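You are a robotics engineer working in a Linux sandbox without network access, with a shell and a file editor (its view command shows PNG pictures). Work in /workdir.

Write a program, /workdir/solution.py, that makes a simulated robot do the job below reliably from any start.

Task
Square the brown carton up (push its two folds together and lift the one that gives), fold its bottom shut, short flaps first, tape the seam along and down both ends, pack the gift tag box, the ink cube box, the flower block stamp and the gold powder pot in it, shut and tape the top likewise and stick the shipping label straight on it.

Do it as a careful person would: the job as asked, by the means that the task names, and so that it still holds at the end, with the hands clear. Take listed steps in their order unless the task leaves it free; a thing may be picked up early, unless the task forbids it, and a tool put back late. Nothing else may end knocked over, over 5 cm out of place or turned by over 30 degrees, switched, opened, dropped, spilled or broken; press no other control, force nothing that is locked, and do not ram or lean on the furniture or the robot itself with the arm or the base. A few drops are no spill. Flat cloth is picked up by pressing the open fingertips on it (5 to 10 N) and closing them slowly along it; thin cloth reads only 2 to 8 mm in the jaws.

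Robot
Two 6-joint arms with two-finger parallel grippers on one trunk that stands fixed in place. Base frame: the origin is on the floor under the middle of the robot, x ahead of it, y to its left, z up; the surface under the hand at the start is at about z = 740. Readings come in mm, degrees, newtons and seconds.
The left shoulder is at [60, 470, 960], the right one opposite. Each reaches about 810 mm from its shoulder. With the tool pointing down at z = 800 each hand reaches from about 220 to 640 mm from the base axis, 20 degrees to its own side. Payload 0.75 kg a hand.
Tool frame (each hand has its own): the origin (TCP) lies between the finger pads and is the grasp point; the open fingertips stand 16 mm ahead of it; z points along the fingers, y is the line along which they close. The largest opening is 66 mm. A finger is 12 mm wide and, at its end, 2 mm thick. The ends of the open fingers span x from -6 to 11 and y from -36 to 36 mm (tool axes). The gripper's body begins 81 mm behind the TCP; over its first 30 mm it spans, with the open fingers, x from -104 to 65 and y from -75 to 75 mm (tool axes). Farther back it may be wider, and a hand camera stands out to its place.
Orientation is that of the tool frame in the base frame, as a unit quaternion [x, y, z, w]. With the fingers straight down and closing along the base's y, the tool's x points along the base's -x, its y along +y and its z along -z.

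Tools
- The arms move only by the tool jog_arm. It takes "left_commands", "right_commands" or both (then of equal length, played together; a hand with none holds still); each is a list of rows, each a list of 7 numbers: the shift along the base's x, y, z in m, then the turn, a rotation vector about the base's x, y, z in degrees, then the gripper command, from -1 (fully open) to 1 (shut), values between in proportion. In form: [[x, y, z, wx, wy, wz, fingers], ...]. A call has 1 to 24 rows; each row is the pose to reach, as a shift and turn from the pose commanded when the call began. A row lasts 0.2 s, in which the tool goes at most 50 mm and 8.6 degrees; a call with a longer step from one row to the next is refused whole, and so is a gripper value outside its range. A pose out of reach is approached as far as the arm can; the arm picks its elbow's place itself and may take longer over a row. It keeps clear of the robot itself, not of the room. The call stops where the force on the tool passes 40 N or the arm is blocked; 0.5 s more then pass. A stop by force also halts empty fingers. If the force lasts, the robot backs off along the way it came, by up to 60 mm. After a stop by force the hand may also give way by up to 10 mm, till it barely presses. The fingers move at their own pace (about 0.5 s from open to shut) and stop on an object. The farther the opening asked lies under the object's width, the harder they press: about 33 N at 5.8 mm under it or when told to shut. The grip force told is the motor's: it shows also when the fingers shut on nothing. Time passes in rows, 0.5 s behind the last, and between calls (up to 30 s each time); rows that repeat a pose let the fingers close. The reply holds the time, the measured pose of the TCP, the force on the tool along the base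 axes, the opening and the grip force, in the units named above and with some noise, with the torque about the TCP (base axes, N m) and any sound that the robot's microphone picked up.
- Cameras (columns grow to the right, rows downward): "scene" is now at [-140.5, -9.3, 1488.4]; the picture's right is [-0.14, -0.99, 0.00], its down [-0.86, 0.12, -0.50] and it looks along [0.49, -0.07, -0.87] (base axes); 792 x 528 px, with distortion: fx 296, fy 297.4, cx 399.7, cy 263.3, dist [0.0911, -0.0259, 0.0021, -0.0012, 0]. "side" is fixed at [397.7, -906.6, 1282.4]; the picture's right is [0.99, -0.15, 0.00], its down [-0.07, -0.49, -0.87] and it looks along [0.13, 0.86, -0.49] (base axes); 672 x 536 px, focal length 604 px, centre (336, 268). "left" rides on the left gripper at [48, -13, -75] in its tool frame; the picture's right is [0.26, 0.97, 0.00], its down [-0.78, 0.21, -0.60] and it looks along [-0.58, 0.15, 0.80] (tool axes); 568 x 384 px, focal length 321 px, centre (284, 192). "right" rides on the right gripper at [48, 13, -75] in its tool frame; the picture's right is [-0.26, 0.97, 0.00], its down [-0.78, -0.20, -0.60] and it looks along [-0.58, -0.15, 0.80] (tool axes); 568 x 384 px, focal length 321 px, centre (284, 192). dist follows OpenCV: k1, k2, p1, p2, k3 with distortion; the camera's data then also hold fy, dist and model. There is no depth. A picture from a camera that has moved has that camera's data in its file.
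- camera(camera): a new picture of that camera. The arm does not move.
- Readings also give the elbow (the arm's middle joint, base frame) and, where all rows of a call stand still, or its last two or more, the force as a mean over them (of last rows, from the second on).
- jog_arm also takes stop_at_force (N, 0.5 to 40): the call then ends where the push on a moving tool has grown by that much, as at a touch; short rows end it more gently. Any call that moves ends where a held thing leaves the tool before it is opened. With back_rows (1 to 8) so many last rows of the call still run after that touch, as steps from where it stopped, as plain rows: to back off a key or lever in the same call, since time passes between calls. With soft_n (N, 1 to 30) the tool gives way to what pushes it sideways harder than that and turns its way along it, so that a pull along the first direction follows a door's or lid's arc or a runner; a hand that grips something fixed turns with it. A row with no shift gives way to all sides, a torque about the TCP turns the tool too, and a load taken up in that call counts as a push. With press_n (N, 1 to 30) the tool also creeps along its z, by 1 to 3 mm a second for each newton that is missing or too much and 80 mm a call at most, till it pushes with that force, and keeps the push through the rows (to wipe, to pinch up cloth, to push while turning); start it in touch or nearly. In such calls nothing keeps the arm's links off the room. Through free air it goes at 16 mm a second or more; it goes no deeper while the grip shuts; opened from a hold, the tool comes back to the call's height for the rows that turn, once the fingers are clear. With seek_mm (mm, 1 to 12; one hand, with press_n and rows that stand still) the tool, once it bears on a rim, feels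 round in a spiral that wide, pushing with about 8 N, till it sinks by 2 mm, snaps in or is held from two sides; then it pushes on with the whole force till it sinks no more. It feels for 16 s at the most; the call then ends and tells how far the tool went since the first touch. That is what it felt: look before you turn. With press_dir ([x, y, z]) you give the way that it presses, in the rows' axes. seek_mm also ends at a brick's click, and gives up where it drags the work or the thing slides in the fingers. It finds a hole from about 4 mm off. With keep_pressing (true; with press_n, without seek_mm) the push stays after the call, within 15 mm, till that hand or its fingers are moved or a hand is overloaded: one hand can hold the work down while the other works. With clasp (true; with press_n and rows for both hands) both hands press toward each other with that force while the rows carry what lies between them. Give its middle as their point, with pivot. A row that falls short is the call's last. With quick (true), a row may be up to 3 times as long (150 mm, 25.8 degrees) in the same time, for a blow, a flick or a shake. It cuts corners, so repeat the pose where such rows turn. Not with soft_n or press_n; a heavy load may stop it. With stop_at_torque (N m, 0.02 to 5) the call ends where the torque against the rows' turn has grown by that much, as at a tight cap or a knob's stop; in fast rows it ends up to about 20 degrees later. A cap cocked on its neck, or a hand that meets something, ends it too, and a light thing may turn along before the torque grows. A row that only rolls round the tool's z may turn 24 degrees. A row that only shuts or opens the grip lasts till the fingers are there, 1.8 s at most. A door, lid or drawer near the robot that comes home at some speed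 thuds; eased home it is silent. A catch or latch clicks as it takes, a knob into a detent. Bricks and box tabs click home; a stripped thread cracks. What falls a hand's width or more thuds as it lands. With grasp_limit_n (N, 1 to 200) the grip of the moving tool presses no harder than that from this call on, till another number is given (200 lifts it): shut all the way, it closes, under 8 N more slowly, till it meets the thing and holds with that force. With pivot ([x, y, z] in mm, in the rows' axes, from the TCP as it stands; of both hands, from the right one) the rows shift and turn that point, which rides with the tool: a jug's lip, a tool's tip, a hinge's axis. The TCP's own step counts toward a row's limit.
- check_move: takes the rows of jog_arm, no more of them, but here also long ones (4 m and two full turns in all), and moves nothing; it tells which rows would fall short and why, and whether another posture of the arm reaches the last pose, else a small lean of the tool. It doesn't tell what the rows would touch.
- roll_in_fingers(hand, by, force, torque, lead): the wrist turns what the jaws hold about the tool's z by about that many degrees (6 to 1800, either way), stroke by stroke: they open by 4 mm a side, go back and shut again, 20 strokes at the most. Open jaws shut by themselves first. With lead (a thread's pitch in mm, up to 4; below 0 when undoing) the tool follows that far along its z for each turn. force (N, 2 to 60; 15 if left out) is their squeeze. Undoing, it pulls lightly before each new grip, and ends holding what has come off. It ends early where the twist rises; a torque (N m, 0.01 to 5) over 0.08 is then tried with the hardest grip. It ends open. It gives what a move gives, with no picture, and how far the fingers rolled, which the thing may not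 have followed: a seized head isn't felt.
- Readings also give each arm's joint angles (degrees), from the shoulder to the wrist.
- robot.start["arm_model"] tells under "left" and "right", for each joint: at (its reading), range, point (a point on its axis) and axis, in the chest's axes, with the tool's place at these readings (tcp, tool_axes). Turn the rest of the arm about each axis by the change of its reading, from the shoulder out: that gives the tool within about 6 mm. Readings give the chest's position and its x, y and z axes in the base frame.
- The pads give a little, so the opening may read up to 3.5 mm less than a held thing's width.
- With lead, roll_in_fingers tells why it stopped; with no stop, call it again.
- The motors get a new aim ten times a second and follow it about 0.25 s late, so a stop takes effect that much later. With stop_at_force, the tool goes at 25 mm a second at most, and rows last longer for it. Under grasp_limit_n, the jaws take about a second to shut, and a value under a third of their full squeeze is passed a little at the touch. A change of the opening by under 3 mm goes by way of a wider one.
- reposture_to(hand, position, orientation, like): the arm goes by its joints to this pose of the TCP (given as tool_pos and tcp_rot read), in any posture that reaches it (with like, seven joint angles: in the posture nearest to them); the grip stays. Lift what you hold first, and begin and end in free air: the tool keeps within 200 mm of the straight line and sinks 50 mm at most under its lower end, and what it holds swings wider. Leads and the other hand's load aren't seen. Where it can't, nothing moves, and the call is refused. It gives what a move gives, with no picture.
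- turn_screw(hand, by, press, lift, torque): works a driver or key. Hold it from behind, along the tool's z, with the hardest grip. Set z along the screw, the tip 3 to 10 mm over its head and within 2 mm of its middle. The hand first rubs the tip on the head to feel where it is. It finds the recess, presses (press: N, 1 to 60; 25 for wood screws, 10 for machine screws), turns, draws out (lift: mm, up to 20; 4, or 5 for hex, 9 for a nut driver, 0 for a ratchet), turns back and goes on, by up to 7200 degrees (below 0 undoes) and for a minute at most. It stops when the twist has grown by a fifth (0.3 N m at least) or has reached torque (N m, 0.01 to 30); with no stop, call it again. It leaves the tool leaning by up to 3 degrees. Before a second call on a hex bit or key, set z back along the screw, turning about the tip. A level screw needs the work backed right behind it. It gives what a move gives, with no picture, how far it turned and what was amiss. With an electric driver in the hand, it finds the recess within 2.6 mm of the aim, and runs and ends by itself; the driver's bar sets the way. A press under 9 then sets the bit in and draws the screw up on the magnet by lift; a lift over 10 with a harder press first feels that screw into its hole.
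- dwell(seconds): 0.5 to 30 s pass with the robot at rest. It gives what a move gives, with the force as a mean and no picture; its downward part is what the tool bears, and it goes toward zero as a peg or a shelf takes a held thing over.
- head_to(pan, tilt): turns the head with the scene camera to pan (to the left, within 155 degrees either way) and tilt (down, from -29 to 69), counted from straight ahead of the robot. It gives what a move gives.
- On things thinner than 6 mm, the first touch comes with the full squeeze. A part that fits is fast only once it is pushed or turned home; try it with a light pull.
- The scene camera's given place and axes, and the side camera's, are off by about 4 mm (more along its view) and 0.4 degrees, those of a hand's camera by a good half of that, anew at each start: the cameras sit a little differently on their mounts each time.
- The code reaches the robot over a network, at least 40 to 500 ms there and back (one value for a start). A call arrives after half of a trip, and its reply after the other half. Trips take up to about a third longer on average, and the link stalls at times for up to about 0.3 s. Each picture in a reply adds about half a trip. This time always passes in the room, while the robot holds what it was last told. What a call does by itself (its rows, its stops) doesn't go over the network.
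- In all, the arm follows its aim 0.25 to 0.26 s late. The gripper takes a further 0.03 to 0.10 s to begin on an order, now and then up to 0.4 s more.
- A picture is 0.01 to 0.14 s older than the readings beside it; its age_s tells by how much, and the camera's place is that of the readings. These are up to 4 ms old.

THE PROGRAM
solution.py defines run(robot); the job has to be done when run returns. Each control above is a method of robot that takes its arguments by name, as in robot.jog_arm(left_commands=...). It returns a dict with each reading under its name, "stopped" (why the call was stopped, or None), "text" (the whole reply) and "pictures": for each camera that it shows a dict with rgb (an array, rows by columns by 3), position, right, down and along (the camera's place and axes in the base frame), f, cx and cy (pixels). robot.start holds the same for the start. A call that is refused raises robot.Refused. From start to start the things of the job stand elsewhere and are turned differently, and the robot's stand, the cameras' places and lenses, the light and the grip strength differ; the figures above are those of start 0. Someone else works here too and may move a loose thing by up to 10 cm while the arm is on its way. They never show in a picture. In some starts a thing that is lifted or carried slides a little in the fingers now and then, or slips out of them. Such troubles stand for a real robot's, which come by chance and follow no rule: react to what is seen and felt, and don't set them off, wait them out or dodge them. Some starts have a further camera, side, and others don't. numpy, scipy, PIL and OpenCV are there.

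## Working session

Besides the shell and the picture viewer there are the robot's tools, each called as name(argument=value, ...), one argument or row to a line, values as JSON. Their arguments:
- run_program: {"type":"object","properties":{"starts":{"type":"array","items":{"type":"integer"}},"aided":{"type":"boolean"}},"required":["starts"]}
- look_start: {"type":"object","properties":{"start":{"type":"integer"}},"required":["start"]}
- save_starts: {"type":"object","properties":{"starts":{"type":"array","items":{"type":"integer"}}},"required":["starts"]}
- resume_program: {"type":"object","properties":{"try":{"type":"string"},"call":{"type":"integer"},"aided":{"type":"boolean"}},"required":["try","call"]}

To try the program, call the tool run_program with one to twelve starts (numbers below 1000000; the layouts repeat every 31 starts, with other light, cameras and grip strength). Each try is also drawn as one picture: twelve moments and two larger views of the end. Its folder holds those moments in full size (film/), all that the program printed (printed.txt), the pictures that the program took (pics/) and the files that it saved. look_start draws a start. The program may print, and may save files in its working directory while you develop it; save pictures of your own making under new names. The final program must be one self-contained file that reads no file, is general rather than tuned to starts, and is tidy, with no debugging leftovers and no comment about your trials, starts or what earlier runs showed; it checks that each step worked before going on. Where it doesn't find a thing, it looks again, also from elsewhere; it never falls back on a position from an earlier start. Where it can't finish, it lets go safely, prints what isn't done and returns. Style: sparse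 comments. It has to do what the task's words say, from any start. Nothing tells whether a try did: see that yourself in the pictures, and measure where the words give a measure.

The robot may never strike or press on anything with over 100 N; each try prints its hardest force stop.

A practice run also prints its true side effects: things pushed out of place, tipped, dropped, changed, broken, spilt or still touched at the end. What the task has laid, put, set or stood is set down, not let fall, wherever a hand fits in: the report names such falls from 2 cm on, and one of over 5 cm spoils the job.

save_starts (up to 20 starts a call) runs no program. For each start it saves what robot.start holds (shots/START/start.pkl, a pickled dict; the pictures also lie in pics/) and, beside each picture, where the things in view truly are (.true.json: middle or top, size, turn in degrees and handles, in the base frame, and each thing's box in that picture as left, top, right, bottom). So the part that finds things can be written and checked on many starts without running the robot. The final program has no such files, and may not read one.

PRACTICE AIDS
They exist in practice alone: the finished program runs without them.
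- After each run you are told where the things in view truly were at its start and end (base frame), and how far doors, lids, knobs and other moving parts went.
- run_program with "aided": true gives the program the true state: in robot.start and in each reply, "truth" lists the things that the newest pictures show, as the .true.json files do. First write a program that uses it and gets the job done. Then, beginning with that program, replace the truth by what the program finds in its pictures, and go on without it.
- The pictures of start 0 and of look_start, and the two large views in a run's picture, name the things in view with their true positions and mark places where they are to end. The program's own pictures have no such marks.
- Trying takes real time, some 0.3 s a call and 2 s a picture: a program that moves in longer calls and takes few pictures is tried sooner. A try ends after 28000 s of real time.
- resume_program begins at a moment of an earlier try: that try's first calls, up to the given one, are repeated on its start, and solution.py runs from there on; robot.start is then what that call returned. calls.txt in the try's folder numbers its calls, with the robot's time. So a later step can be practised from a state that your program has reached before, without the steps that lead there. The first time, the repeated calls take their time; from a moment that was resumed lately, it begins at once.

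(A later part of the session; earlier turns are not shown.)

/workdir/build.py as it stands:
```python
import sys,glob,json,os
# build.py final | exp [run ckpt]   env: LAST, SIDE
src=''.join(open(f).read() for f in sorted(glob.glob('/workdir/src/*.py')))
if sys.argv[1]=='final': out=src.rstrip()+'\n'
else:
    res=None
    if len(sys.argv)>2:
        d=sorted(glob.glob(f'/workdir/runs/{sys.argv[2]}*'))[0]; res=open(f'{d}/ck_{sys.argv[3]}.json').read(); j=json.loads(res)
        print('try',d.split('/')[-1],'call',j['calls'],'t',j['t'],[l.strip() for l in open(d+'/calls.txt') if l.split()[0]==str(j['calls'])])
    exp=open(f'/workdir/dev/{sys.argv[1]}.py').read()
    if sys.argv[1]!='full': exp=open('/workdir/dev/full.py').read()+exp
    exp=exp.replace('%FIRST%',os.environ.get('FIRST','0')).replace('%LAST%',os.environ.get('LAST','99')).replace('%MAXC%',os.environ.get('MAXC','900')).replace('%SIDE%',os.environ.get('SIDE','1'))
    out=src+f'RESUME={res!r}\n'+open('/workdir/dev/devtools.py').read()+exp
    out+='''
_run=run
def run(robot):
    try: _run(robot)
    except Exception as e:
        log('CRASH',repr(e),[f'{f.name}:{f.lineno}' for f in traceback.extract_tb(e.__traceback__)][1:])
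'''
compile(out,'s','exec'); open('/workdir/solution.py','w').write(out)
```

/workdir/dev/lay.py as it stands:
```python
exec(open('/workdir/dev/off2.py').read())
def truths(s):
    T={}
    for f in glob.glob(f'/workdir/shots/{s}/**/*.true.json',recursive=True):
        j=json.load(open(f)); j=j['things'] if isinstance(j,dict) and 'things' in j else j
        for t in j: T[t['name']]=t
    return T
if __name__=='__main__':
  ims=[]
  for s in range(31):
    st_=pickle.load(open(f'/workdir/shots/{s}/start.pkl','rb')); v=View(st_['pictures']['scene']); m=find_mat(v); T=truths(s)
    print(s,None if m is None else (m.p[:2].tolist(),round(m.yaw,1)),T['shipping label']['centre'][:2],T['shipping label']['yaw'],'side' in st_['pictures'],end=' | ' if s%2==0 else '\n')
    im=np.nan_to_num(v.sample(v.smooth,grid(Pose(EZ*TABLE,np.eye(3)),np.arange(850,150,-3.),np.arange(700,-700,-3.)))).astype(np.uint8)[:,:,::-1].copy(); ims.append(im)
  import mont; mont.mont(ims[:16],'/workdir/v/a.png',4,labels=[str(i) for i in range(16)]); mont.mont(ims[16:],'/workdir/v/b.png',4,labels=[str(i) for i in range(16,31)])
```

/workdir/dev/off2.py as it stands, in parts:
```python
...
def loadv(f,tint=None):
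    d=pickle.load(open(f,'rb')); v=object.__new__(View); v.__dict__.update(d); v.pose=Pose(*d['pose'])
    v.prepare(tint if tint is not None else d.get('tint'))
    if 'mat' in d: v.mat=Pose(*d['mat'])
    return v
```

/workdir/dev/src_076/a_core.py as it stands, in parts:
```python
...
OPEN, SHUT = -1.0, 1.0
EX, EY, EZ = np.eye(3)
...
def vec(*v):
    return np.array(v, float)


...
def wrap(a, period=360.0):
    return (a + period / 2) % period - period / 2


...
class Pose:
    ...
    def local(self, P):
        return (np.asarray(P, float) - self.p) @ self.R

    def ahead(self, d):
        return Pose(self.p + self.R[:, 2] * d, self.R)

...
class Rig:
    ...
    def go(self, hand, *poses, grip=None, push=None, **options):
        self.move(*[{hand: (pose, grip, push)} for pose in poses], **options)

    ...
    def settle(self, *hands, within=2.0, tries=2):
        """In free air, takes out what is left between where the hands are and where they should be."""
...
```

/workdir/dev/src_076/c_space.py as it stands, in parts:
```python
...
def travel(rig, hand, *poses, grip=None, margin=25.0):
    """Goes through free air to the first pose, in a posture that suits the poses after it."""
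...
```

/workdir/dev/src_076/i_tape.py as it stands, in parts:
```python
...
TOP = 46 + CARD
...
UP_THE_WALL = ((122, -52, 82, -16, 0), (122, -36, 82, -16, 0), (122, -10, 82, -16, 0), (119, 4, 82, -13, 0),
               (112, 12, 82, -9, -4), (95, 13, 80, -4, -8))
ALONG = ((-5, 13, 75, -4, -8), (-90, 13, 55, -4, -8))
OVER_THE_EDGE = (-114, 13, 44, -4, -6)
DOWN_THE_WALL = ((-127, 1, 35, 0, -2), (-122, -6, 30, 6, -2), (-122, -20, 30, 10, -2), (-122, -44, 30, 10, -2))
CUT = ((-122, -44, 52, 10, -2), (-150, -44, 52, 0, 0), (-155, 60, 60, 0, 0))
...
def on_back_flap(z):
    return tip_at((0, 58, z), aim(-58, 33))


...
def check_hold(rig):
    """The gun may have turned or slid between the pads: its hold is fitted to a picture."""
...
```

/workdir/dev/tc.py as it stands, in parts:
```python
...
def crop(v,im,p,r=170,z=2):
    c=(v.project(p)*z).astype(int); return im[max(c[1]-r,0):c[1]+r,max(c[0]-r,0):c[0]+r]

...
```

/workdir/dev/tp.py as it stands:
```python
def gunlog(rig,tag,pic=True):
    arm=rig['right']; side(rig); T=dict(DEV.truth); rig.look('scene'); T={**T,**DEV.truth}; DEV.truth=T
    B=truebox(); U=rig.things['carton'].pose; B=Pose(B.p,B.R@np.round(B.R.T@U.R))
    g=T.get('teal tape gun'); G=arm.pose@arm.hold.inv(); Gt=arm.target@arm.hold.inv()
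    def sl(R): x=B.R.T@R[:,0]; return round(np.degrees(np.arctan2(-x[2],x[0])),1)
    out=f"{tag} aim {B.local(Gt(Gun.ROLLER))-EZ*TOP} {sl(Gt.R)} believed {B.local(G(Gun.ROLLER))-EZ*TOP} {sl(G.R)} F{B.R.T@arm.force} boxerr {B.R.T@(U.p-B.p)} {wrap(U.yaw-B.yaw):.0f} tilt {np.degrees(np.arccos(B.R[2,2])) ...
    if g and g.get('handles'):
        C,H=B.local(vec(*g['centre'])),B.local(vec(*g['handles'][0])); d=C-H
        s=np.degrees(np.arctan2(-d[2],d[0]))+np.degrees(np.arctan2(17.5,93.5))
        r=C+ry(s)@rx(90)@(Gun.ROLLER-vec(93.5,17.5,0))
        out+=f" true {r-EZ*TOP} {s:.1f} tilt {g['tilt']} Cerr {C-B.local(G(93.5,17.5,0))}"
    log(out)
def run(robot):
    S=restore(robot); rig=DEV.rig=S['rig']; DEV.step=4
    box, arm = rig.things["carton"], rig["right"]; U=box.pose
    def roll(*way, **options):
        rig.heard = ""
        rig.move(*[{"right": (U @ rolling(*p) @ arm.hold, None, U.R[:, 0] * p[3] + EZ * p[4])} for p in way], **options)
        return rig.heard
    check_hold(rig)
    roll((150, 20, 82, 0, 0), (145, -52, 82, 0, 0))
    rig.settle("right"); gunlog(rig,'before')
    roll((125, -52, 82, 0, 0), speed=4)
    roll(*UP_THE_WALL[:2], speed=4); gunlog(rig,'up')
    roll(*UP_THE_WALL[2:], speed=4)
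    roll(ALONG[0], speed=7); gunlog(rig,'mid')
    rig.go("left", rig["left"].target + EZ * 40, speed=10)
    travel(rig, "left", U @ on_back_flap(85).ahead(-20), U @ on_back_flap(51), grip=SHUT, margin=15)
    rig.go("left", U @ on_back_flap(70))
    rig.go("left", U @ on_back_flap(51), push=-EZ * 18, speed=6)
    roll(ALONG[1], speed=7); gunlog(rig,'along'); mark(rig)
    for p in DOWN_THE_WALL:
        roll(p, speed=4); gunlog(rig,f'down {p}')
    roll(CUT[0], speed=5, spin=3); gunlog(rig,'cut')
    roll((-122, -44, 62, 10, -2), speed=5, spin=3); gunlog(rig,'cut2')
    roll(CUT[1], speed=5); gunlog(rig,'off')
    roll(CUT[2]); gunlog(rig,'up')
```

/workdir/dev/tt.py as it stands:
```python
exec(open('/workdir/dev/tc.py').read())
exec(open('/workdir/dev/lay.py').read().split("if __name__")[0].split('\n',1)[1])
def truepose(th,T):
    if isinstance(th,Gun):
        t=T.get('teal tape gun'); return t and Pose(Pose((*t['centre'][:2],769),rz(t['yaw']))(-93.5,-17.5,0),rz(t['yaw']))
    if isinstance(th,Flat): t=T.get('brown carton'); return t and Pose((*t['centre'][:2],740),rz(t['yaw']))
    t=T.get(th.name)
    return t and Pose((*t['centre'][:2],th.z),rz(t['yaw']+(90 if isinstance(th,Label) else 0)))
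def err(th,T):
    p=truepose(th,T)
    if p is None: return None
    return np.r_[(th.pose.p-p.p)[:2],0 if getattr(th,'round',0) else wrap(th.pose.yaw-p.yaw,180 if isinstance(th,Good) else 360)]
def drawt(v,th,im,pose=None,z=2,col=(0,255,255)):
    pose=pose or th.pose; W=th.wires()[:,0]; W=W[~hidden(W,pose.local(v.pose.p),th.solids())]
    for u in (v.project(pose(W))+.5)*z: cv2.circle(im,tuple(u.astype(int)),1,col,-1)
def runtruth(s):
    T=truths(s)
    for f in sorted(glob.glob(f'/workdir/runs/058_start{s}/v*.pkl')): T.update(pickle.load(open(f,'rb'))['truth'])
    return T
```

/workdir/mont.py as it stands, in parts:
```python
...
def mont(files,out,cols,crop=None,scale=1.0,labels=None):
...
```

```bash
cd /workdir; sed -n '/DONE 3/,$p' runs/076_start206/log.txt | cut -c1-150 | head -64; echo; sed -n '/DONE 3/,$p' runs/076_start208/log.txt | cut -c1-170; echo; sed -n '/DONE 9/,/FAILED/p' runs/076_start200/log.txt | cut -c1-150; echo;  sed -n '/DONE 9/,/DONE 10/p' runs/076_start207/log.txt | cut -c1-150 | head -30
```

```text
[145 368s] DONE 3 fold the bottom real 713
[150 376s] <genexpr>:1499 tape gun True [ 540.6 -177.5] -8 d1 true None
[160 397s] drag_to_site:2046 q0.60 n252 d4 box [438.  47.] y-91 s0 [93, 93, 45, 27]
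[162 403s] pinch_flap:1821 q0.57 n263 d0 box [438.  47.] y-91 s0 [93, 93, 45, 27]
[172 427s] lay_tape:2056 q0.63 n248 d6 box [ 420. -112.] y-44 s0 [87, 93, 45, 30]
[176 432s] press_shut:1936 q0.52 n192 d2 box [ 420. -115.] y-44 s0 [90, 90, 90, 90]
[177 432s] hold [-0.  0. -0.] [ 0.   7.1 -0. ] tilt 98.1 None
[181 440s]    roller [125. -52.] [125.4 -50.2]
[182 442s]   text: heard: rip
[182 442s]    roller [122. -36.] [102.4 -38.1]
[183 447s]   text: heard: rip, rip, rip
[183 447s]    roller [95. 13.] [93.6 11.6]
[184 451s]   text: heard: rip, rip
[189 466s]   text: heard: rip, rip, rip
[190 470s]    roller [-114.   13.] [-131.     0.7]
[192 477s]    roller [-122.  -44.] [-117.   -48.1]
[193 481s]   text: heard: snap
[193 481s]    roller [-122.  -44.] [-113.3  -42. ]
[194 483s]    roller [-150.  -44.] [-152.7  -44. ]
[200 494s] tape_seam:2123 q0.53 n221 d1 box [ 420. -114.] y-45 s0 [90, 90, 90, 90]
[200 494s] cover 38 [52 52 52 53 53]
[200 494s] wall 5 [0 0 1 2 3]
[201 494s] FAILED tape the bottom the tape does not go down the carton's end ['tape_seam:2128', 'require:27'] le[-1.3 -0.4  7.7] F[ 3 -3 -4] re[ 0.1 -
[203 494s] box [ 420. -114.] y-45 s0 [90, 90, 90, 90]
[209 509s] recover:2550 q0.48 n221 d0 box [ 420. -114.] y-45 s0 [90, 90, 90, 90]
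[213 519s] lay_tape:2056 q0.64 n207 d0 box [ 420. -114.] y-45 s0 [90, 90, 81, 81]
[217 524s] press_shut:1936 q0.53 n194 d4 box [ 422. -118.] y-45 s0 [90, 90, 90, 90]
[218 524s] hold [-0.  0. -0.] [-0.   3.1 -0. ] tilt 93.2 None
[222 532s]    roller [125. -52.] [125.7 -50.3]
[223 534s]    roller [122. -36.] [102.3 -37.7]
[224 536s]   text: heard: rip, snap
[225 536s] hold [-0.6  0.  -0.3] [ 0.  -0.8  0. ] tilt 89.3 None
[227 541s]    roller [125. -52.] [125.6 -50.5]
[228 543s]    roller [119. -36.] [100.3 -38.3]
[230 546s] hold [-9.5  0.  -9. ] [ 0. -0.  0.] tilt 89.9 None
[234 552s]    roller [125. -52.] [126.1 -49. ]
[235 555s]   text: heard: rip
[235 555s]    roller [116. -36.] [ 94.1 -38.9]
[236 560s]   text: heard: rip, rip
[236 560s]    roller [95. 13.] [89.8 11.2]
[237 564s]   text: heard: rip, rip, rip
[243 582s]   text: heard: rip, rip, rip
[244 586s]   text: heard: rip
[244 586s]    roller [-114.   13.] [-130.3    0.3]
[246 593s]    roller [-122.  -44.] [-115.6  -47.9]
[247 597s]   text: heard: snap
[247 597s]    roller [-122.  -44.] [-113.4  -41.4]
[248 599s]    roller [-150.  -44.] [-151.5  -44.4]
[254 611s] tape_seam:2123 q0.50 n221 d2 box [ 421. -116.] y-45 s0 [90, 90, 90, 90]
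[254 611s] cover 38 [51 52 52 52 53]
[254 611s] wall 5 [0 3 3 3 5]
[255 611s] FAILED tape the bottom the tape does not go down the carton's end ['tape_seam:2128', 'require:27'] le[-0.1 -1.2  7. ] F[ 12 -10  -1] re[ 0.
[257 611s] box [ 421. -116.] y-45 s0 [90, 90, 90, 90]
[264 626s] recover:2550 q0.47 n221 d1 box [ 421. -116.] y-45 s0 [90, 90, 90, 90]
[268 637s] lay_tape:2056 q0.65 n208 d0 box [ 421. -116.] y-45 s0 [84, 90, 81, 81]
[274 644s] press_shut:1936 q0.54 n192 d4 box [ 423. -120.] y-45 s0 [90, 90, 90, 90]
[275 644s] hold [-0.  0.  0.] [0.  0.8 0. ] tilt 91.0 None
[279 651s]    roller [125. -52.] [127.7 -49.8]
[280 654s]   text: heard: rip
[280 654s]    roller [122. -36.] [101.9 -37. ]
[281 659s]   text: heard: rip, rip, rip
[281 659s]    roller [95. 13.] [93.8 14.1]
[282 663s]   text: heard: rip, rip
[288 680s]   text: heard: rip, rip, rip

[149 376s] DONE 3 fold the bottom real 731
[154 383s] <genexpr>:1499 tape gun True [ 447.6 -241.3] 1 d0 true None
[164 403s] drag_to_site:2046 q0.57 n256 d4 box [444.  57.] y-93 s0 [93, 93, 39, 54]
[166 408s] pinch_flap:1821 q0.52 n254 d2 box [444.  59.] y-92 s0 [93, 93, 42, 54]
[176 430s] lay_tape:2056 q0.68 n226 d2 box [ 403. -115.] y-35 s0 [93, 93, 42, 48]
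[182 437s] press_shut:1936 q0.50 n185 d2 box [ 401. -117.] y-35 s0 [90, 90, 90, 90]
[183 437s] hold [ 0.7 -0.   1.5] [0.  1.3 0. ] tilt 90.8 None
[187 443s]    roller [125. -52.] [125.6 -53.6]
[188 445s]    roller [122. -36.] [104.3 -40.9]
[190 448s] hold [0. 0. 0.] [-0. -0. -0.] tilt 90.3 None
[193 453s]    roller [125. -52.] [125.6 -52.1]
[194 455s]    roller [119. -36.] [102.1 -41.3]
[196 458s] hold [ 0. -0. -0.] [0. 0. 0.] tilt 90.3 None
[199 463s]    roller [125. -52.] [124.9 -53.8]
[200 465s]    roller [116. -36.] [101.4 -45.7]
[201 468s] FAILED tape the bottom the tape did not take ['tape_seam:2122', 'lay_tape:2077'] le[-4.2  0.7 -1.1] F[-3  3 20] re[0.3 0.9 0. ] F[-12  -5 -12]
[203 468s] box [ 401. -117.] y-35 s0 [90, 90, 90, 90]
[211 481s] recover:2550 q0.20 n279 d0 box [ 401. -117.] y-35 s0 [90, 90, 60, 60]
[211 481s] FAILED recover the carton is not as it should be ['recover:2550', 'track:2720', 'track:1537', 'require:27'] le[ 1.   0.1 -0.3] F[ 2  0 -5] re[  6.9   1.3 -10.2
[213 481s] box [ 401. -117.] y-35 s0 [90, 90, 60, 60]
[220 502s] recover:2550 q0.19 n279 d0 box [ 401. -117.] y-35 s0 [90, 90, 60, 60]
[220 502s] FAILED recover the carton is not as it should be ['recover:2550', 'track:2720', 'track:1537', 'require:27'] le[0.5 0.6 1.1] F[0 1 1] re[ 0.   0.2 -0.3] F[-3 -1
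[222 502s] box [ 401. -117.] y-35 s0 [90, 90, 60, 60]
[229 524s] recover:2550 q0.19 n279 d0 box [ 401. -117.] y-35 s0 [90, 90, 60, 60]
[229 524s] FAILED recover the carton is not as it should be ['recover:2550', 'track:2720', 'track:1537', 'require:27'] le[-0.2 -0.6 -2.1] F[ 2  0 -3] re[ 0.   0.2 -0.1] F
[231 524s] box [ 401. -117.] y-35 s0 [90, 90, 60, 60]
[231 524s] GAVE UP tape the bottom
[243 566s] clear_gun_place:2150 q0.69 n162 d106 box [468.  58.] y-86 s0 [90, 90, 60, 60]
[268 616s] box [468.  58.] y-86 s0 [90, 90, 60, 60]

[389 1008s] DONE 9 fold the top real 1703
[396 1019s] <genexpr>:1499 tape gun True [ 551.2 -121.2] 10 d12 true None
[401 1026s] <genexpr>:1499 tape gun True [ 551.  -121.3] 11 d1 true None
[409 1046s] drag_to_site:2046 q0.58 n226 d7 box [412.  68.] y-112 s0 [93, 78, 48, 51]
[411 1051s] pinch_flap:1821 q0.54 n227 d1 box [412.  67.] y-112 s0 [93, 78, 45, 51]
[421 1075s] lay_tape:2056 q0.55 n168 d5 box [420. -96.] y-35 s0 [90, 87, 48, 48]
[427 1084s] press_shut:1936 q0.48 n115 d2 box [418. -97.] y-35 s0 [90, 90, 90, 90]
[428 1084s] hold [ 0. -0.  0.] [-0.   4.8 -0. ] tilt 95.7 None
[432 1093s]    roller [125. -52.] [125.4 -48.1]
[433 1095s]   text: heard: rip, snap, rip
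[433 1095s]    roller [122. -36.] [103.7 -35.9]
[434 1100s]   text: heard: rip, rip
[434 1100s]    roller [95. 13.] [82.6 15.8]
[435 1105s]   text: heard: rip, rip, rip
[442 1125s]   text: heard: rip, rip, rip
[443 1129s]    roller [-114.   13.] [-129.2    3.1]
[445 1136s]    roller [-122.  -44.] [-113.6  -45. ]
[446 1140s]   text: heard: snap
[446 1140s]    roller [-122.  -44.] [-110.2  -43.7]
[447 1142s]    roller [-150.  -44.] [-152.   -41.2]
[453 1153s] tape_seam:2123 q0.46 n155 d1 box [419. -98.] y-35 s0 [90, 90, 90, 90]
[453 1153s] cover 38 [44 45 45 47 48]
[453 1153s] wall 5 [ 1  2  4  5 11]
[454 1153s] FAILED tape the top the tape does not go down the carton's end ['tape_seam:2128', 'require:27'] le[ 0.4 -1.2  8.2] F[ 4 -3 -3] re[-3.  -0.

[381 962s] DONE 9 fold the top real 1660
[387 973s] <genexpr>:1499 tape gun True [ 475.3 -128.5] -2 d3 true None
[395 994s] drag_to_site:2046 q0.65 n221 d3 box [388.  67.] y-105 s0 [93, 93, 48, 51]
[397 999s] pinch_flap:1821 q0.66 n223 d1 box [389.  68.] y-105 s0 [93, 93, 48, 51]
[407 1022s] lay_tape:2056 q0.67 n152 d4 box [402. -96.] y-35 s0 [93, 93, 45, 48]
[413 1030s] press_shut:1936 q0.54 n112 d2 box [402. -98.] y-36 s0 [90, 90, 90, 90]
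[414 1030s] hold [-0.  0. -0.] [0.  1.8 0. ] tilt 90.7 None
[418 1038s]    roller [125. -52.] [127.4 -51. ]
[419 1041s]   text: heard: rip, snap, rip
[419 1041s]    roller [122. -36.] [103.7 -38.3]
[420 1046s]   text: heard: rip, rip, rip
[420 1046s]    roller [95. 13.] [96.1  9.7]
[421 1050s]   text: heard: rip, rip, rip
[423 1056s] REFUSED reposture_to it found no way there; nothing moved
[423 1056s] FAILED tape the top it found no way there; nothing moved ['tape_seam:2122', 'lay_tape:2081', 'travel:932', 'swing:426', '_gcall:2759', '_d
[425 1056s] box [402. -98.] y-36 s0 [90, 90, 90, 90]
[431 1070s] recover:2550 q0.57 n189 d3 box [399. -97.] y-35 s0 [87, 90, 78, 21]
[432 1078s]   text: heard: snap
[438 1096s] lay_tape:2056 q0.64 n143 d1 box [400. -97.] y-35 s0 [90, 90, 81, 18]
[444 1105s] press_shut:1936 q0.50 n110 d3 box [401. -99.] y-35 s0 [90, 90, 90, 90]
[445 1105s] hold [ 0. -0. -0.] [-0.  -0.8 -0. ] tilt 89.6 None
[448 1112s]    roller [125. -52.] [125.9 -51.9]
[449 1114s]   text: heard: rip, snap, rip
[449 1114s]    roller [122. -36.] [104.8 -40.5]
[450 1119s]   text: heard: rip, rip, rip
[450 1119s]    roller [95. 13.] [96.7 10.2]
[451 1123s]   text: heard: rip, rip, rip
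[453 1130s] REFUSED reposture_to it found no way there; nothing moved
[453 1130s] FAILED tape the top it found no way there; nothing moved ['tape_seam:2122', 'lay_tape:2081', 'travel:932', 'swing:426', '_gcall:2759', '_d
[455 1130s] box [401. -99.] y-35 s0 [90, 90, 90, 90]
```

```bash
cd /workdir; ls runs/076_start208/v{18,19,20,21}*jpg runs/076_start206/v{17,19,20,21,22,23}*jpg | xargs -n1 basename | tr '\n' ' '; python3 - <<'E'
exec(open('/workdir/dev/tt.py').read())
ims=[];labs=[]
for D,cs in (('076_start208',(183,190,196,203,209,211)),('076_start206',(177,218,225,230))):
  for c in cs:
    try: v=loadv(f'runs/{D}/v{c:03d}_scene.pkl')
    except Exception as e: continue
    im=cv2.resize(v.rgb[:,:,::-1],None,fx=2,fy=2,interpolation=cv2.INTER_CUBIC); im=(255*(im/255.)**.7).astype(np.uint8)
    ims.append(crop(v,im,vec(450,-130,900),210,2)); labs.append(D[-3:]+f' {c}')
mont.mont(ims,'/workdir/v/a.png',3,labels=labs)
E
```

```text
v172_scene.jpg v176_scene.jpg v177_scene.jpg v199_scene.jpg v200_scene.jpg v201_side.jpg v202_side.jpg v203_scene.jpg v209_scene.jpg v213_scene.jpg v217_scene.jpg v218_scene.jpg v225_scene.jpg v230_scene.jpg v182_scene.jpg v183_scene.jpg v190_scene.jpg v196_scene.jpg v202_side.jpg v203_scene.jpg v209_scene.jpg v210_left.jpg v211_right.jpg v212_side.jpg v213_scene.jpg v218_scene.jpg v219_left.jpg 
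```

View /workdir/v/a.png

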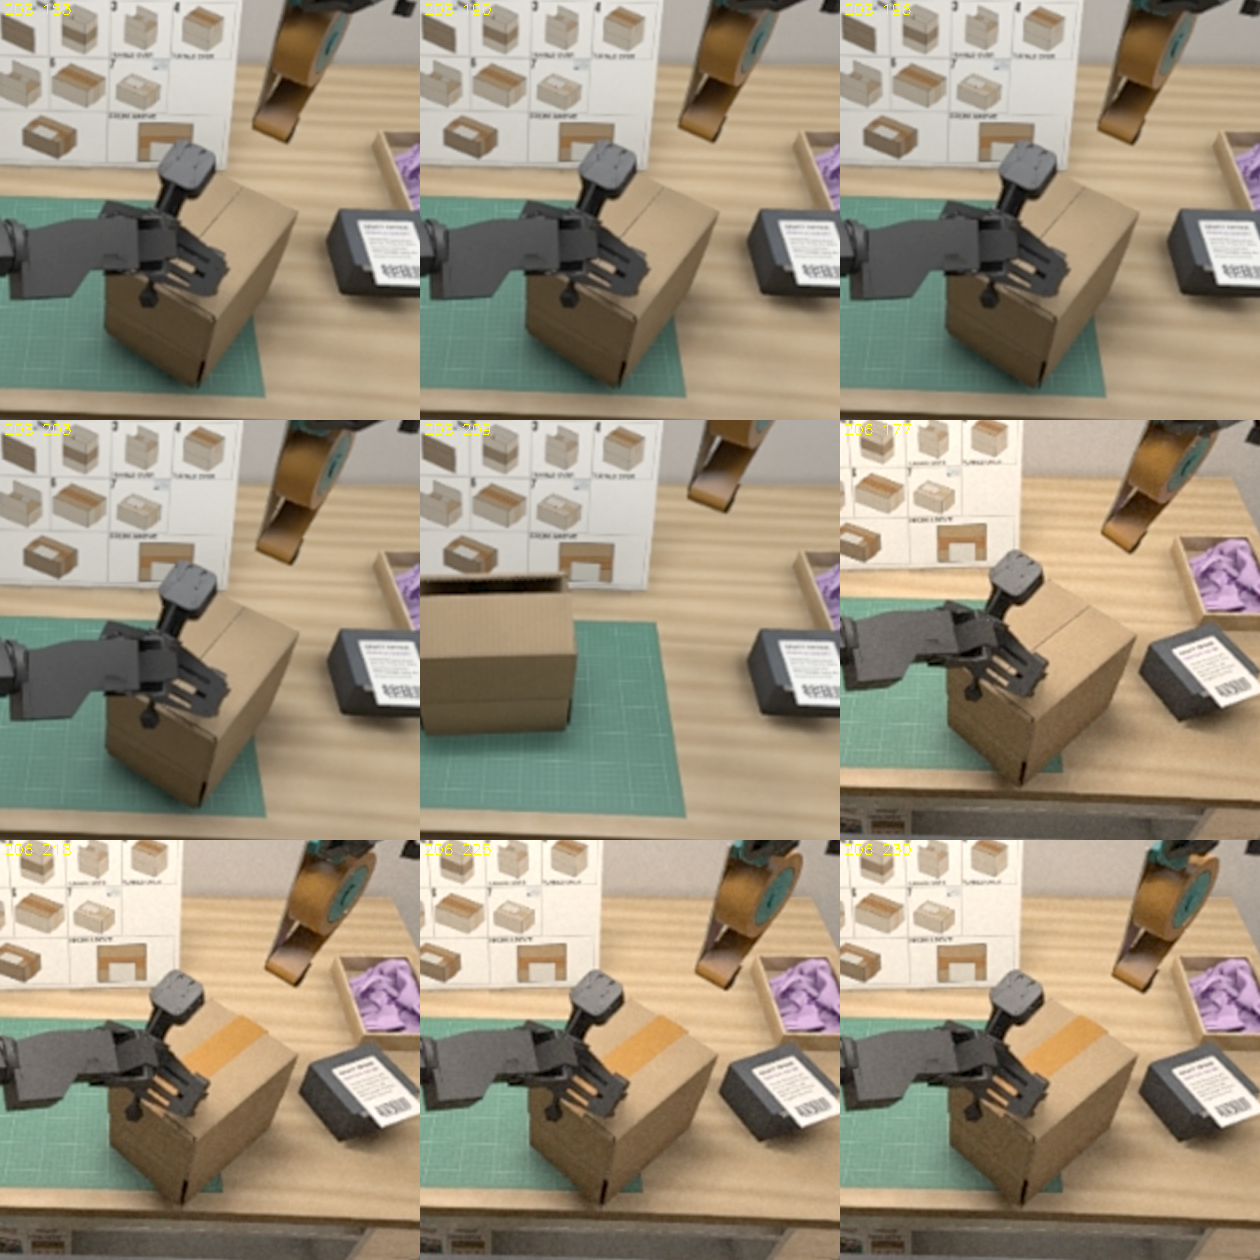

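```bash
cd /workdir; sed -n 201,210p runs/076_start208/calls.txt; python3 - <<'E'
s=open('dev/tp.py').read()
s=s[:s.index("    check_hold(rig)")]
s=s.replace('''f" true {r-EZ*TOP} {s:.1f} tilt {g['tilt']} Cerr {C-B.local(G(93.5,17.5,0))}"''','''f" true {r-EZ*TOP} {s:.1f} tilt {g['tilt']} y {C[1]+(C[1]-H[1])*1.45:.0f} dy {np.degrees((C[1]-H[1])/95):.0f} yaw {wrap(g['yaw']-B.yaw):.0f} w{arm.width}"''').replace(" boxerr {B.R.T@(U.p-B.p)} {wrap(U.yaw-B.yaw):.0f} tilt {np.degrees(np.arccos(B.R[2,2])):.1f}"," be{(B.R.T@(U.p-B.p))[:2]}{wrap(U.yaw-B.yaw):.0f}")
s+='''    check_hold(rig)
    roll((150, 20, 82, 0, 0), (145, -52, 82, 0, 0))
    rig.settle("right"); gunlog(rig,'before')
    roll((125, -52, 82, 0, 0), speed=4)
    for z in (-52,-40,-30,-20,-10): roll((122, z, 82, -16, 0), speed=4); gunlog(rig,f'up {z}')
    roll(*UP_THE_WALL[3:], speed=4); gunlog(rig,'corner')
    roll(ALONG[0], speed=7); gunlog(rig,'mid')
    rig.go("left", rig["left"].target + EZ * 40, speed=10)
    travel(rig, "left", U @ on_back_flap(85).ahead(-20), U @ on_back_flap(51), grip=SHUT, margin=15)
    rig.go("left", U @ on_back_flap(70))
    rig.go("left", U @ on_back_flap(51), push=-EZ * 18, speed=6)
    roll(ALONG[1], speed=7); gunlog(rig,'along')
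    roll(OVER_THE_EDGE, speed=4); gunlog(rig,'edge')
    for p in DOWN_THE_WALL: roll(p, speed=4); gunlog(rig,f'down')
    roll(CUT[0], speed=5, spin=3); gunlog(rig,'cut')
    roll(CUT[1], speed=5); roll(CUT[2]); gunlog(rig,'up')
'''
open('dev/tp4.py','w').write(s)
E
MAXC=800 SIDE=0 python3 build.py tp4 076_start206 t176
```

```text
201 467.8 s jog_arm
202 467.9 s camera
203 468.0 s camera
204 469.5 s jog_arm
205 471.9 s jog_arm
206 474.2 s jog_arm
207 479.7 s jog_arm
208 480.6 s reposture_to
209 480.7 s camera
210 482.3 s camera
try 076_start206 call 176 t 432.4 ['176 432.6 s camera']
```

resume_program(
  try="076_start206",
  call=176,
  aided=true,
)

```text
start 206: the program ran to its end; ended at 499 s after 57 calls; force stops 0; side effects: wc carton back bottom is still touched; wc gun is still touched; picture: runs/077_start206/film.png
truly, at the start (base frame, mm): brown carton middle [496.0, 186.0, 742.0], turned -115.0 degrees; gift tag box middle [422.0, 415.0, 763.0], turned -87.0 degrees; brown carton inside top [460.0, 203.0, 818.0], turned -115.0 degrees; ink cube box middle [352.0, 412.0, 761.0], turned -87.0 degrees; flower block stamp middle [496.0, 419.0, 761.0], turned -87.0 degrees; gold powder pot middle [568.0, 423.0, 768.0], turned -87.0 degrees; shipping label middle [460.0, -382.0, 815.0], turned -66.0 degrees; brown carton right bottom flap middle [348.0, 56.0, 744.0], turned to -0.0 degrees (shut 90.0, open 0.0); brown carton back bottom flap middle [357.0, 85.0, 751.0], turned to 0.0 degrees (shut 90.0, open 0.0); brown carton right wall middle [421.0, 22.0, 744.0], turned to 2.0 degrees (shut 90.0, open 0.0); brown carton back wall middle [433.0, 50.0, 751.0], turned to 178.0 degrees (shut 90.0, open 0.0); order board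 middle [460.0, 418.0, 744.0], turned -87.0 degrees; brown carton left bottom flap middle [435.0, 247.0, 748.0], turned to 0.0 degrees (shut 90.0, open 0.0); brown carton front bottom flap middle [419.0, 221.0, 742.0], turned to 0.0 degrees (shut 90.0, open 0.0); brown carton right top flap middle [494.0, -11.0, 744.0], turned to -0.0 degrees (shut 90.0, open 0.0); brown carton back top flap middle [510.0, 15.0, 751.0], turned to 0.0 degrees (shut 90.0, open 0.0)
truly, at the end (base frame, mm): brown carton middle [367.0, -165.0, 861.0], turned -45.0 degrees; gift tag box middle [422.0, 415.0, 763.0], turned -87.0 degrees; brown carton inside top [421.0, -111.0, 901.0], turned -45.0 degrees; ink cube box middle [352.0, 412.0, 761.0], turned -87.0 degrees; flower block stamp middle [496.0, 419.0, 761.0], turned -87.0 degrees; gold powder pot middle [568.0, 423.0, 768.0], turned -87.0 degrees; shipping label middle [460.0, -382.0, 815.0], turned -66.0 degrees; brown carton back bottom flap middle [449.0, -84.0, 907.0], turned to 90.3 degrees (shut 90.0, open 0.0); brown carton back wall middle [476.0, -57.0, 861.0], turned to 90.4 degrees (shut 90.0, open 0.0); teal tape gun middle [288.0, 14.0, 1106.0], turned -44.0 degrees; brown carton left bottom flap middle [373.0, -62.0, 903.0], turned to 90.0 degrees (shut 90.0, open 0.0); brown carton right bottom flap middle [470.0, -159.0, 903.0], turned to 90.0 degrees (shut 90.0, open 0.0); brown carton front bottom flap middle [394.0, -138.0, 907.0], turned to 90.2 degrees (shut 90.0, open 0.0); brown carton left wall middle [346.0, -35.0, 861.0], turned to 89.6 degrees (shut 90.0, open 0.0); brown carton right wall middle [497.0, -186.0, 861.0], turned to 89.6 degrees (shut 90.0, open 0.0); brown carton back top flap middle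 [477.0, -57.0, 778.0], turned to -0.5 degrees (shut 90.0, open 0.0)
truly, parts that move: brown carton right bottom flap turns from 90 (shut) to 0 (open) degrees: -0 at the start, -0.7 to 119 on the way, 90 at the end; brown carton back bottom flap turns from 90 (shut) to 0 (open) degrees: 0 at the start, -2.1 to 90.3 on the way, 90.3 at the end; brown carton right wall turns from 90 (shut) to 0 (open) degrees: 2 at the start, 2 to 135 on the way, 89.6 at the end; brown carton back wall turns from 90 (shut) to 0 (open) degrees: 178 at the start, 45 to 178 on the way, 90.4 at the end; brown carton left bottom flap turns from 90 (shut) to 0 (open) degrees: 0 at the start, -0.3 to 122.7 on the way, 90 at the end; brown carton front bottom flap turns from 90 (shut) to 0 (open) degrees: 0 at the start, -1.6 to 90.3 on the way, 90.2 at the end; brown carton right top flap turns from 90 (shut) to 0 (open) degrees: -0 at the start, -0 to -0 on the way, 0 at the end; brown carton back top flap turns from 90 (shut) to 0 (open) degrees: 0 at the start, -0.5 to 1.5 on the way, -0.5 at the end
```

```bash
cd /workdir; grep -v roller runs/077_start206/log.txt | cut -c1-220; MAXC=800 SIDE=0 python3 build.py tp4 076_start208 t182
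```

```text
[177 432s] hold [-0.  0. -0.] [ 0.   7.1 -0. ] tilt 98.1 98
[182 437s] before aim [146.5  -1.2 -51.6] 81.8 believed [146.6  -3.1 -53.4] 81.7 F[ 2.4  5.3 -5.8] be[ 1.5 -3. ]1 true [142.9  -3.2 -55.2] 81.7 tilt 89 y -3 dy -0 yaw -3 w21.8
[186 441s] up -52 aim [123.7  -1.6 -51.7] 81.8 believed [105.    1.9 -51.3] 82.6 F[ 9.5  9.6 -3.9] be[ 1.7 -3.2]1 true [119.7   2.2 -55.3] 76.7 tilt 90 y 4 dy 1 yaw 3 w23.2
[189 443s] up -40 aim [124.1  -0.6 -39.7] 81.8 believed [104.3   0.9 -41.7] 82.5 F[  8.3   0.9 -10.9] be[ 2.1 -2.2]1 true [122.3   2.  -45.6] 75.5 tilt 89 y 4 dy 1 yaw -1 w23.3
[190 446s]   text: heard: rip
[192 446s] up -30 aim [124.   -0.6 -29.7] 81.8 believed [103.9   0.3 -31.6] 82.5 F[  8.    0.4 -10.6] be[ 2.1 -2.2]1 true [120.6   1.2 -35.5] 75.9 tilt 89 y 2 dy 0 yaw -2 w23.3
[195 447s] up -20 aim [124.   -0.7 -19.7] 81.8 believed [103.9   1.4 -21.9] 82.4 F[  7.    1.1 -11. ] be[ 2.1 -2.2]1 true [119.5   1.9 -25.5] 76.1 tilt 89 y 4 dy 1 yaw -1 w23.4
[196 450s]   text: heard: rip
[198 450s] up -10 aim [123.9  -0.7  -9.7] 81.8 believed [103.1   0.2 -10.9] 82.4 F[ 8.5 -0.1 -9.9] be[ 2.1 -2.2]1 true [121.4   1.8 -14.7] 75.3 tilt 89 y 4 dy 1 yaw -2 w23.5
[199 454s]   text: heard: rip
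[201 454s] corner aim [97.  -1.4 13.2] 79.8 believed [95.1 -2.2 11.7] 79.6 F[ 6.3 10.7  4.5] be[ 2.2 -2.3]1 true [113.8  -3.6   8.7] 72.5 tilt 89 y -4 dy -0 yaw -2 w23.3
[202 458s]   text: heard: rip, rip
[204 458s] mid aim [-3.  -3.  12.9] 74.8 believed [-11.7  -1.3  15.8] 75.1 F[ 0.6 -5.7  3.4] be[ 2.2 -2.6]1 true [ 1.2 -4.5 13.2] 70.0 tilt 90 y -2 dy 1 yaw 2 w22.8
[206 466s]   text: heard: rip
[209 474s]   text: heard: rip, rip, rip
[211 474s] along aim [-88.1  -5.   13. ] 55.0 believed [-97.2  -6.6  13.2] 55.5 F[ 7.9 -8.5 -0.7] be[ 1.9 -4.3]1 true [-90.   -7.2  13.9] 53.1 tilt 90 y -6 dy 0 yaw 0 w22.0
[214 478s] edge aim [-112.1   -5.3   13. ] 44.0 believed [-127.6  -11.9    0.3] 45.7 F[ 11.1 -10.8  -8.9] be[ 1.9 -4.3]1 true [-126.6  -10.2   -1.6] 45.9 tilt 89 y -10 dy -0 yaw -1 w21.8
[217 482s] down aim [-125.1   -5.5    1. ] 35.0 believed [-130.2   -8.9   -4.5] 36.3 F[ 9.1 -7.7 -5.7] be[ 1.9 -4.3]1 true [-129.6   -8.2   -6.4] 36.8 tilt 89 y -11 dy -1 yaw -1 w21.8
[220 485s] down aim [-120.1   -5.5   -6. ] 30.0 believed [-121.7   -6.8  -10.5] 31.8 F[ 3.3 -6.3 -3. ] be[ 1.9 -4.3]1 true [-123.5   -6.2  -14.6] 33.5 tilt 90 y -8 dy -1 yaw -1 w21.8
[221 487s]   text: heard: rip
[223 487s] down aim [-120.1   -5.6  -20. ] 30.0 believed [-116.2   -8.   -24.8] 30.9 F[-6.9  1.8 -0.4] be[ 1.9 -4.3]1 true [-123.9   -5.5  -37.4] 36.0 tilt 90 y -6 dy -0 yaw 0 w22.6
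[226 490s] down aim [-120.1   -5.7  -44. ] 30.0 believed [-115.1   -7.5  -48.6] 31.0 F[-6.2  2.4 -0.6] be[ 1.9 -4.3]1 true [-124.3   -5.6  -60.7] 36.2 tilt 90 y -7 dy -0 yaw 0 w22.7
[227 494s]   text: heard: snap
[229 494s] cut aim [-120.1   -5.7  -44. ] 52.0 believed [-111.3   -5.7  -42.3] 52.2 F[-12.1   8.5  -2.8] be[ 1.9 -4.3]1 true [-125.6   -5.4  -52.3] 58.0 tilt 90 y -7 dy -1 yaw 0 w23.2
[233 498s] up aim [-153.    -5.6   60. ] 60.0 believed [-157.9   -6.1   57.5] 60.6 F[  1.5  -2.9 -10.2] be[ 1.9 -4.3]1 true [-174.7   -5.7   49.6] 67.1 tilt 90 y -4 dy 1 yaw 1 w23.0
try 076_start208 call 182 t 436.8 ['182 436.9 s camera']
```

resume_program(
  try="076_start208",
  call=182,
  aided=true,
)

```text
start 208: the program ran to its end; ended at 498 s after 58 calls; force stops 0; side effects: wc carton back bottom is still touched; wc gun is still touched; picture: runs/078_start208/film.png
truly, at the start (base frame, mm): brown carton middle [440.0, 125.0, 742.0], turned -90.0 degrees; gift tag box middle [387.0, 454.0, 763.0], turned 160.0 degrees; brown carton inside top [400.0, 125.0, 818.0], turned -90.0 degrees; ink cube box middle [411.0, 519.0, 761.0], turned 160.0 degrees; flower block stamp middle [362.0, 384.0, 761.0], turned 160.0 degrees; gold powder pot middle [337.0, 317.0, 768.0], turned 160.0 degrees; shipping label middle [464.0, -395.0, 815.0], turned -90.0 degrees; order board middle [374.0, 418.0, 744.0], turned 160.0 degrees; brown carton back bottom flap middle [356.0, -25.0, 751.0], turned to 0.0 degrees (shut 90.0, open 0.0); brown carton right bottom flap middle [360.0, -55.0, 744.0], turned to -0.0 degrees (shut 90.0, open 0.0); brown carton back wall middle [440.0, -25.0, 751.0], turned to 178.0 degrees (shut 90.0, open 0.0);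 brown carton right wall middle [440.0, -55.0, 744.0], turned to 2.0 degrees (shut 90.0, open 0.0); brown carton front bottom flap middle [356.0, 125.0, 742.0], turned to 0.0 degrees (shut 90.0, open 0.0); brown carton left bottom flap middle [360.0, 155.0, 748.0], turned to 0.0 degrees (shut 90.0, open 0.0); brown carton left wall middle [440.0, 155.0, 748.0], turned to 2.0 degrees (shut 90.0, open 0.0); brown carton back top flap middle [524.0, -25.0, 751.0], turned to 0.0 degrees (shut 90.0, open 0.0)
truly, at the end (base frame, mm): brown carton middle [363.0, -176.0, 861.0], turned -35.0 degrees; gift tag box middle [387.0, 454.0, 763.0], turned 160.0 degrees; brown carton inside top [407.0, -113.0, 901.0], turned -35.0 degrees; ink cube box middle [411.0, 519.0, 761.0], turned 160.0 degrees; flower block stamp middle [362.0, 384.0, 761.0], turned 160.0 degrees; gold powder pot middle [337.0, 317.0, 768.0], turned 160.0 degrees; shipping label middle [464.0, -395.0, 815.0], turned -90.0 degrees; brown carton back bottom flap middle [429.0, -82.0, 907.0], turned to 90.3 degrees (shut 90.0, open 0.0); teal tape gun middle [256.0, -11.0, 1105.0], turned -34.0 degrees; brown carton left bottom flap middle [351.0, -74.0, 903.0], turned to 90.0 degrees (shut 90.0, open 0.0); brown carton right bottom flap middle [463.0, -152.0, 903.0], turned to 90.0 degrees (shut 90.0, open 0.0); brown carton front bottom flap middle [385.0, -145.0, 907.0], turned to 90.2 degrees (shut 90.0, open 0.0); brown carton left wall middle [319.0, -52.0, 861.0], turned to 89.6 degrees (shut 90.0, open 0.0); brown carton right wall middle [495.0, -174.0, 861.0], turned to 89.6 degrees (shut 90.0, open 0.0); brown carton back top flap middle [451.0, -50.0, 778.0], turned to -0.8 degrees (shut 90.0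, open 0.0); brown carton left top flap middle [319.0, -52.0, 781.0], turned to 0.0 degrees (shut 90.0, open 0.0)
truly, parts that move: brown carton back bottom flap turns from 90 (shut) to 0 (open) degrees: 0 at the start, -4.8 to 90.3 on the way, 90.3 at the end; brown carton right bottom flap turns from 90 (shut) to 0 (open) degrees: -0 at the start, -0.1 to 119.9 on the way, 90 at the end; brown carton back wall turns from 90 (shut) to 0 (open) degrees: 178 at the start, 45 to 178 on the way, 90.4 at the end; brown carton right wall turns from 90 (shut) to 0 (open) degrees: 2 at the start, 2 to 135 on the way, 89.6 at the end; brown carton front bottom flap turns from 90 (shut) to 0 (open) degrees: 0 at the start, -1.7 to 90.3 on the way, 90.2 at the end; brown carton left bottom flap turns from 90 (shut) to 0 (open) degrees: 0 at the start, -0.3 to 120.4 on the way, 90 at the end; brown carton left wall turns from 90 (shut) to 0 (open) degrees: 2 at the start, 2 to 135 on the way, 89.6 at the end; brown carton back top flap turns from 90 (shut) to 0 (open) degrees: 0 at the start, -2.1 to 1.8 on the way, -0.8 at the end
```

```bash
cd /workdir; grep -v roller runs/078_start208/log.txt | cut -c1-220
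```

```text
[183 437s] hold [ 0.7 -0.   1.5] [0.  1.3 0. ] tilt 90.8 91
[187 440s] before aim [142.5  -5.3 -51.7] 81.8 believed [142.1  -3.9 -52. ] 81.9 F[-1.2 -1.6 -8.7] be[-2.5 -5. ]-0 true [142.3  -0.1 -56. ] 82.2 tilt 90 y 2 dy 1 yaw 3 w21.6
[191 444s] up -52 aim [119.5  -5.2 -51.7] 81.8 believed [102.6  -0.8 -54.1] 82.6 F[12.7 11.5 -4.2] be[-2.5 -5. ]-0 true [121.7   3.9 -60.4] 76.7 tilt 90 y 5 dy 1 yaw 1 w22.6
[194 445s] up -40 aim [119.8  -4.9 -39.7] 81.8 believed [101.5  -2.3 -45.3] 82.6 F[  7.7   0.8 -11.5] be[-2.2 -4.6]-0 true [122.5   3.8 -51.5] 75.9 tilt 90 y 6 dy 1 yaw 1 w23.0
[195 447s]   text: heard: rip
[197 447s] up -30 aim [119.7  -5.  -29.7] 81.8 believed [101.3  -1.7 -35. ] 82.6 F[  7.2   0.8 -11.9] be[-2.2 -4.6]-0 true [121.4   3.7 -41.4] 76.3 tilt 90 y 5 dy 0 yaw 1 w23.0
[198 449s]   text: heard: rip
[200 449s] up -20 aim [119.7  -5.  -19.7] 81.8 believed [101.4  -2.8 -24.1] 82.4 F[  7.   -0.3 -11.8] be[-2.2 -4.6]-0 true [120.3   3.1 -29.4] 76.4 tilt 90 y 5 dy 1 yaw 1 w23.0
[203 450s] up -10 aim [119.7  -5.1  -9.7] 81.8 believed [101.3  -2.3 -14.4] 82.5 F[  8.3   1.8 -10.9] be[-2.2 -4.6]-0 true [120.5   3.1 -20.4] 76.3 tilt 90 y 4 dy 0 yaw 1 w23.0
[204 454s]   text: heard: rip
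[206 454s] corner aim [92.6 -5.1 13.2] 79.8 believed [100.1 -10.4   2.1] 78.7 F[10.  11.1 -1.6] be[-2.2 -4.6]-0 true [121.   -3.9  -3.2] 72.2 tilt 89 y -6 dy -1 yaw -3 w23.0
[207 458s]   text: heard: rip, rip
[209 458s] mid aim [-7.9 -5.1 12.8] 74.8 believed [-14.4  -3.5  18.8] 75.3 F[ 2.7 10.   7.3] be[-2.7 -4.8]0 true [-8.3 -4.3 13.6] 74.0 tilt 89 y -5 dy -0 yaw -3 w21.8
[216 477s]   text: heard: rip, rip, rip
[218 477s] along aim [-92.7  -5.9  13. ] 55.0 believed [-97.8  -4.8  14.2] 55.1 F[ 5.  -5.5  2.4] be[-2.7 -6.5]-0 true [-85.3  -2.4  13.5] 52.2 tilt 89 y -4 dy -1 yaw -1 w22.0
[219 480s]   text: heard: rip
[221 480s] edge aim [-116.8   -5.8   13. ] 44.0 believed [-132.5  -12.2   -3. ] 46.6 F[ 7.7 -8.5 -5.9] be[-2.8 -6.5]-0 true [-126.6   -6.3   -6.4] 46.6 tilt 88 y -10 dy -2 yaw -2 w21.6
[224 484s] down aim [-129.8   -5.8    1. ] 35.0 believed [-133.9   -9.1   -7.3] 36.5 F[ 7.8 -9.  -5.1] be[-2.8 -6.5]-0 true [-129.2   -3.6  -10.9] 37.1 tilt 89 y -7 dy -1 yaw -2 w21.6
[225 486s]   text: heard: rip
[227 486s] down aim [-124.8   -5.9   -6. ] 30.0 believed [-126.1   -9.7  -15.8] 31.8 F[-5.2  1.2  0.8] be[-2.8 -6.5]-0 true [-122.8   -4.2  -21.8] 33.6 tilt 90 y -8 dy -2 yaw -1 w21.8
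[230 488s] down aim [-124.8   -6.   -20. ] 30.0 believed [-122.8  -11.1  -27.2] 31.3 F[-8.1  1.3  0.4] be[-2.8 -6.5]-0 true [-124.6   -4.   -38.7] 35.5 tilt 90 y -6 dy -1 yaw -0 w22.2
[231 490s]   text: heard: rip
[233 490s] down aim [-124.8   -6.1  -44. ] 30.0 believed [-121.6  -11.4  -51.4] 31.1 F[-8.1  1.3  0.2] be[-2.8 -6.5]-0 true [-123.9   -4.3  -64.2] 35.9 tilt 90 y -5 dy -0 yaw -0 w22.4
[236 494s] cut aim [-124.8   -6.1  -44. ] 52.0 believed [-117.2   -7.4  -43.1] 52.1 F[-11.4   6.7  -2.1] be[-2.8 -6.5]-0 true [-128.4   -2.7  -55.5] 58.3 tilt 90 y -4 dy -1 yaw -0 w22.8
[238 498s]   text: heard: snap
[240 498s] up aim [-157.8   -5.5   60. ] 60.0 believed [-162.7   -5.7   57.1] 60.7 F[ -0.8   0.1 -10.4] be[-2.8 -6.5]-0 true [-165.9   -1.5   49.2] 63.8 tilt 90 y -1 dy 0 yaw 1 w22.0
```

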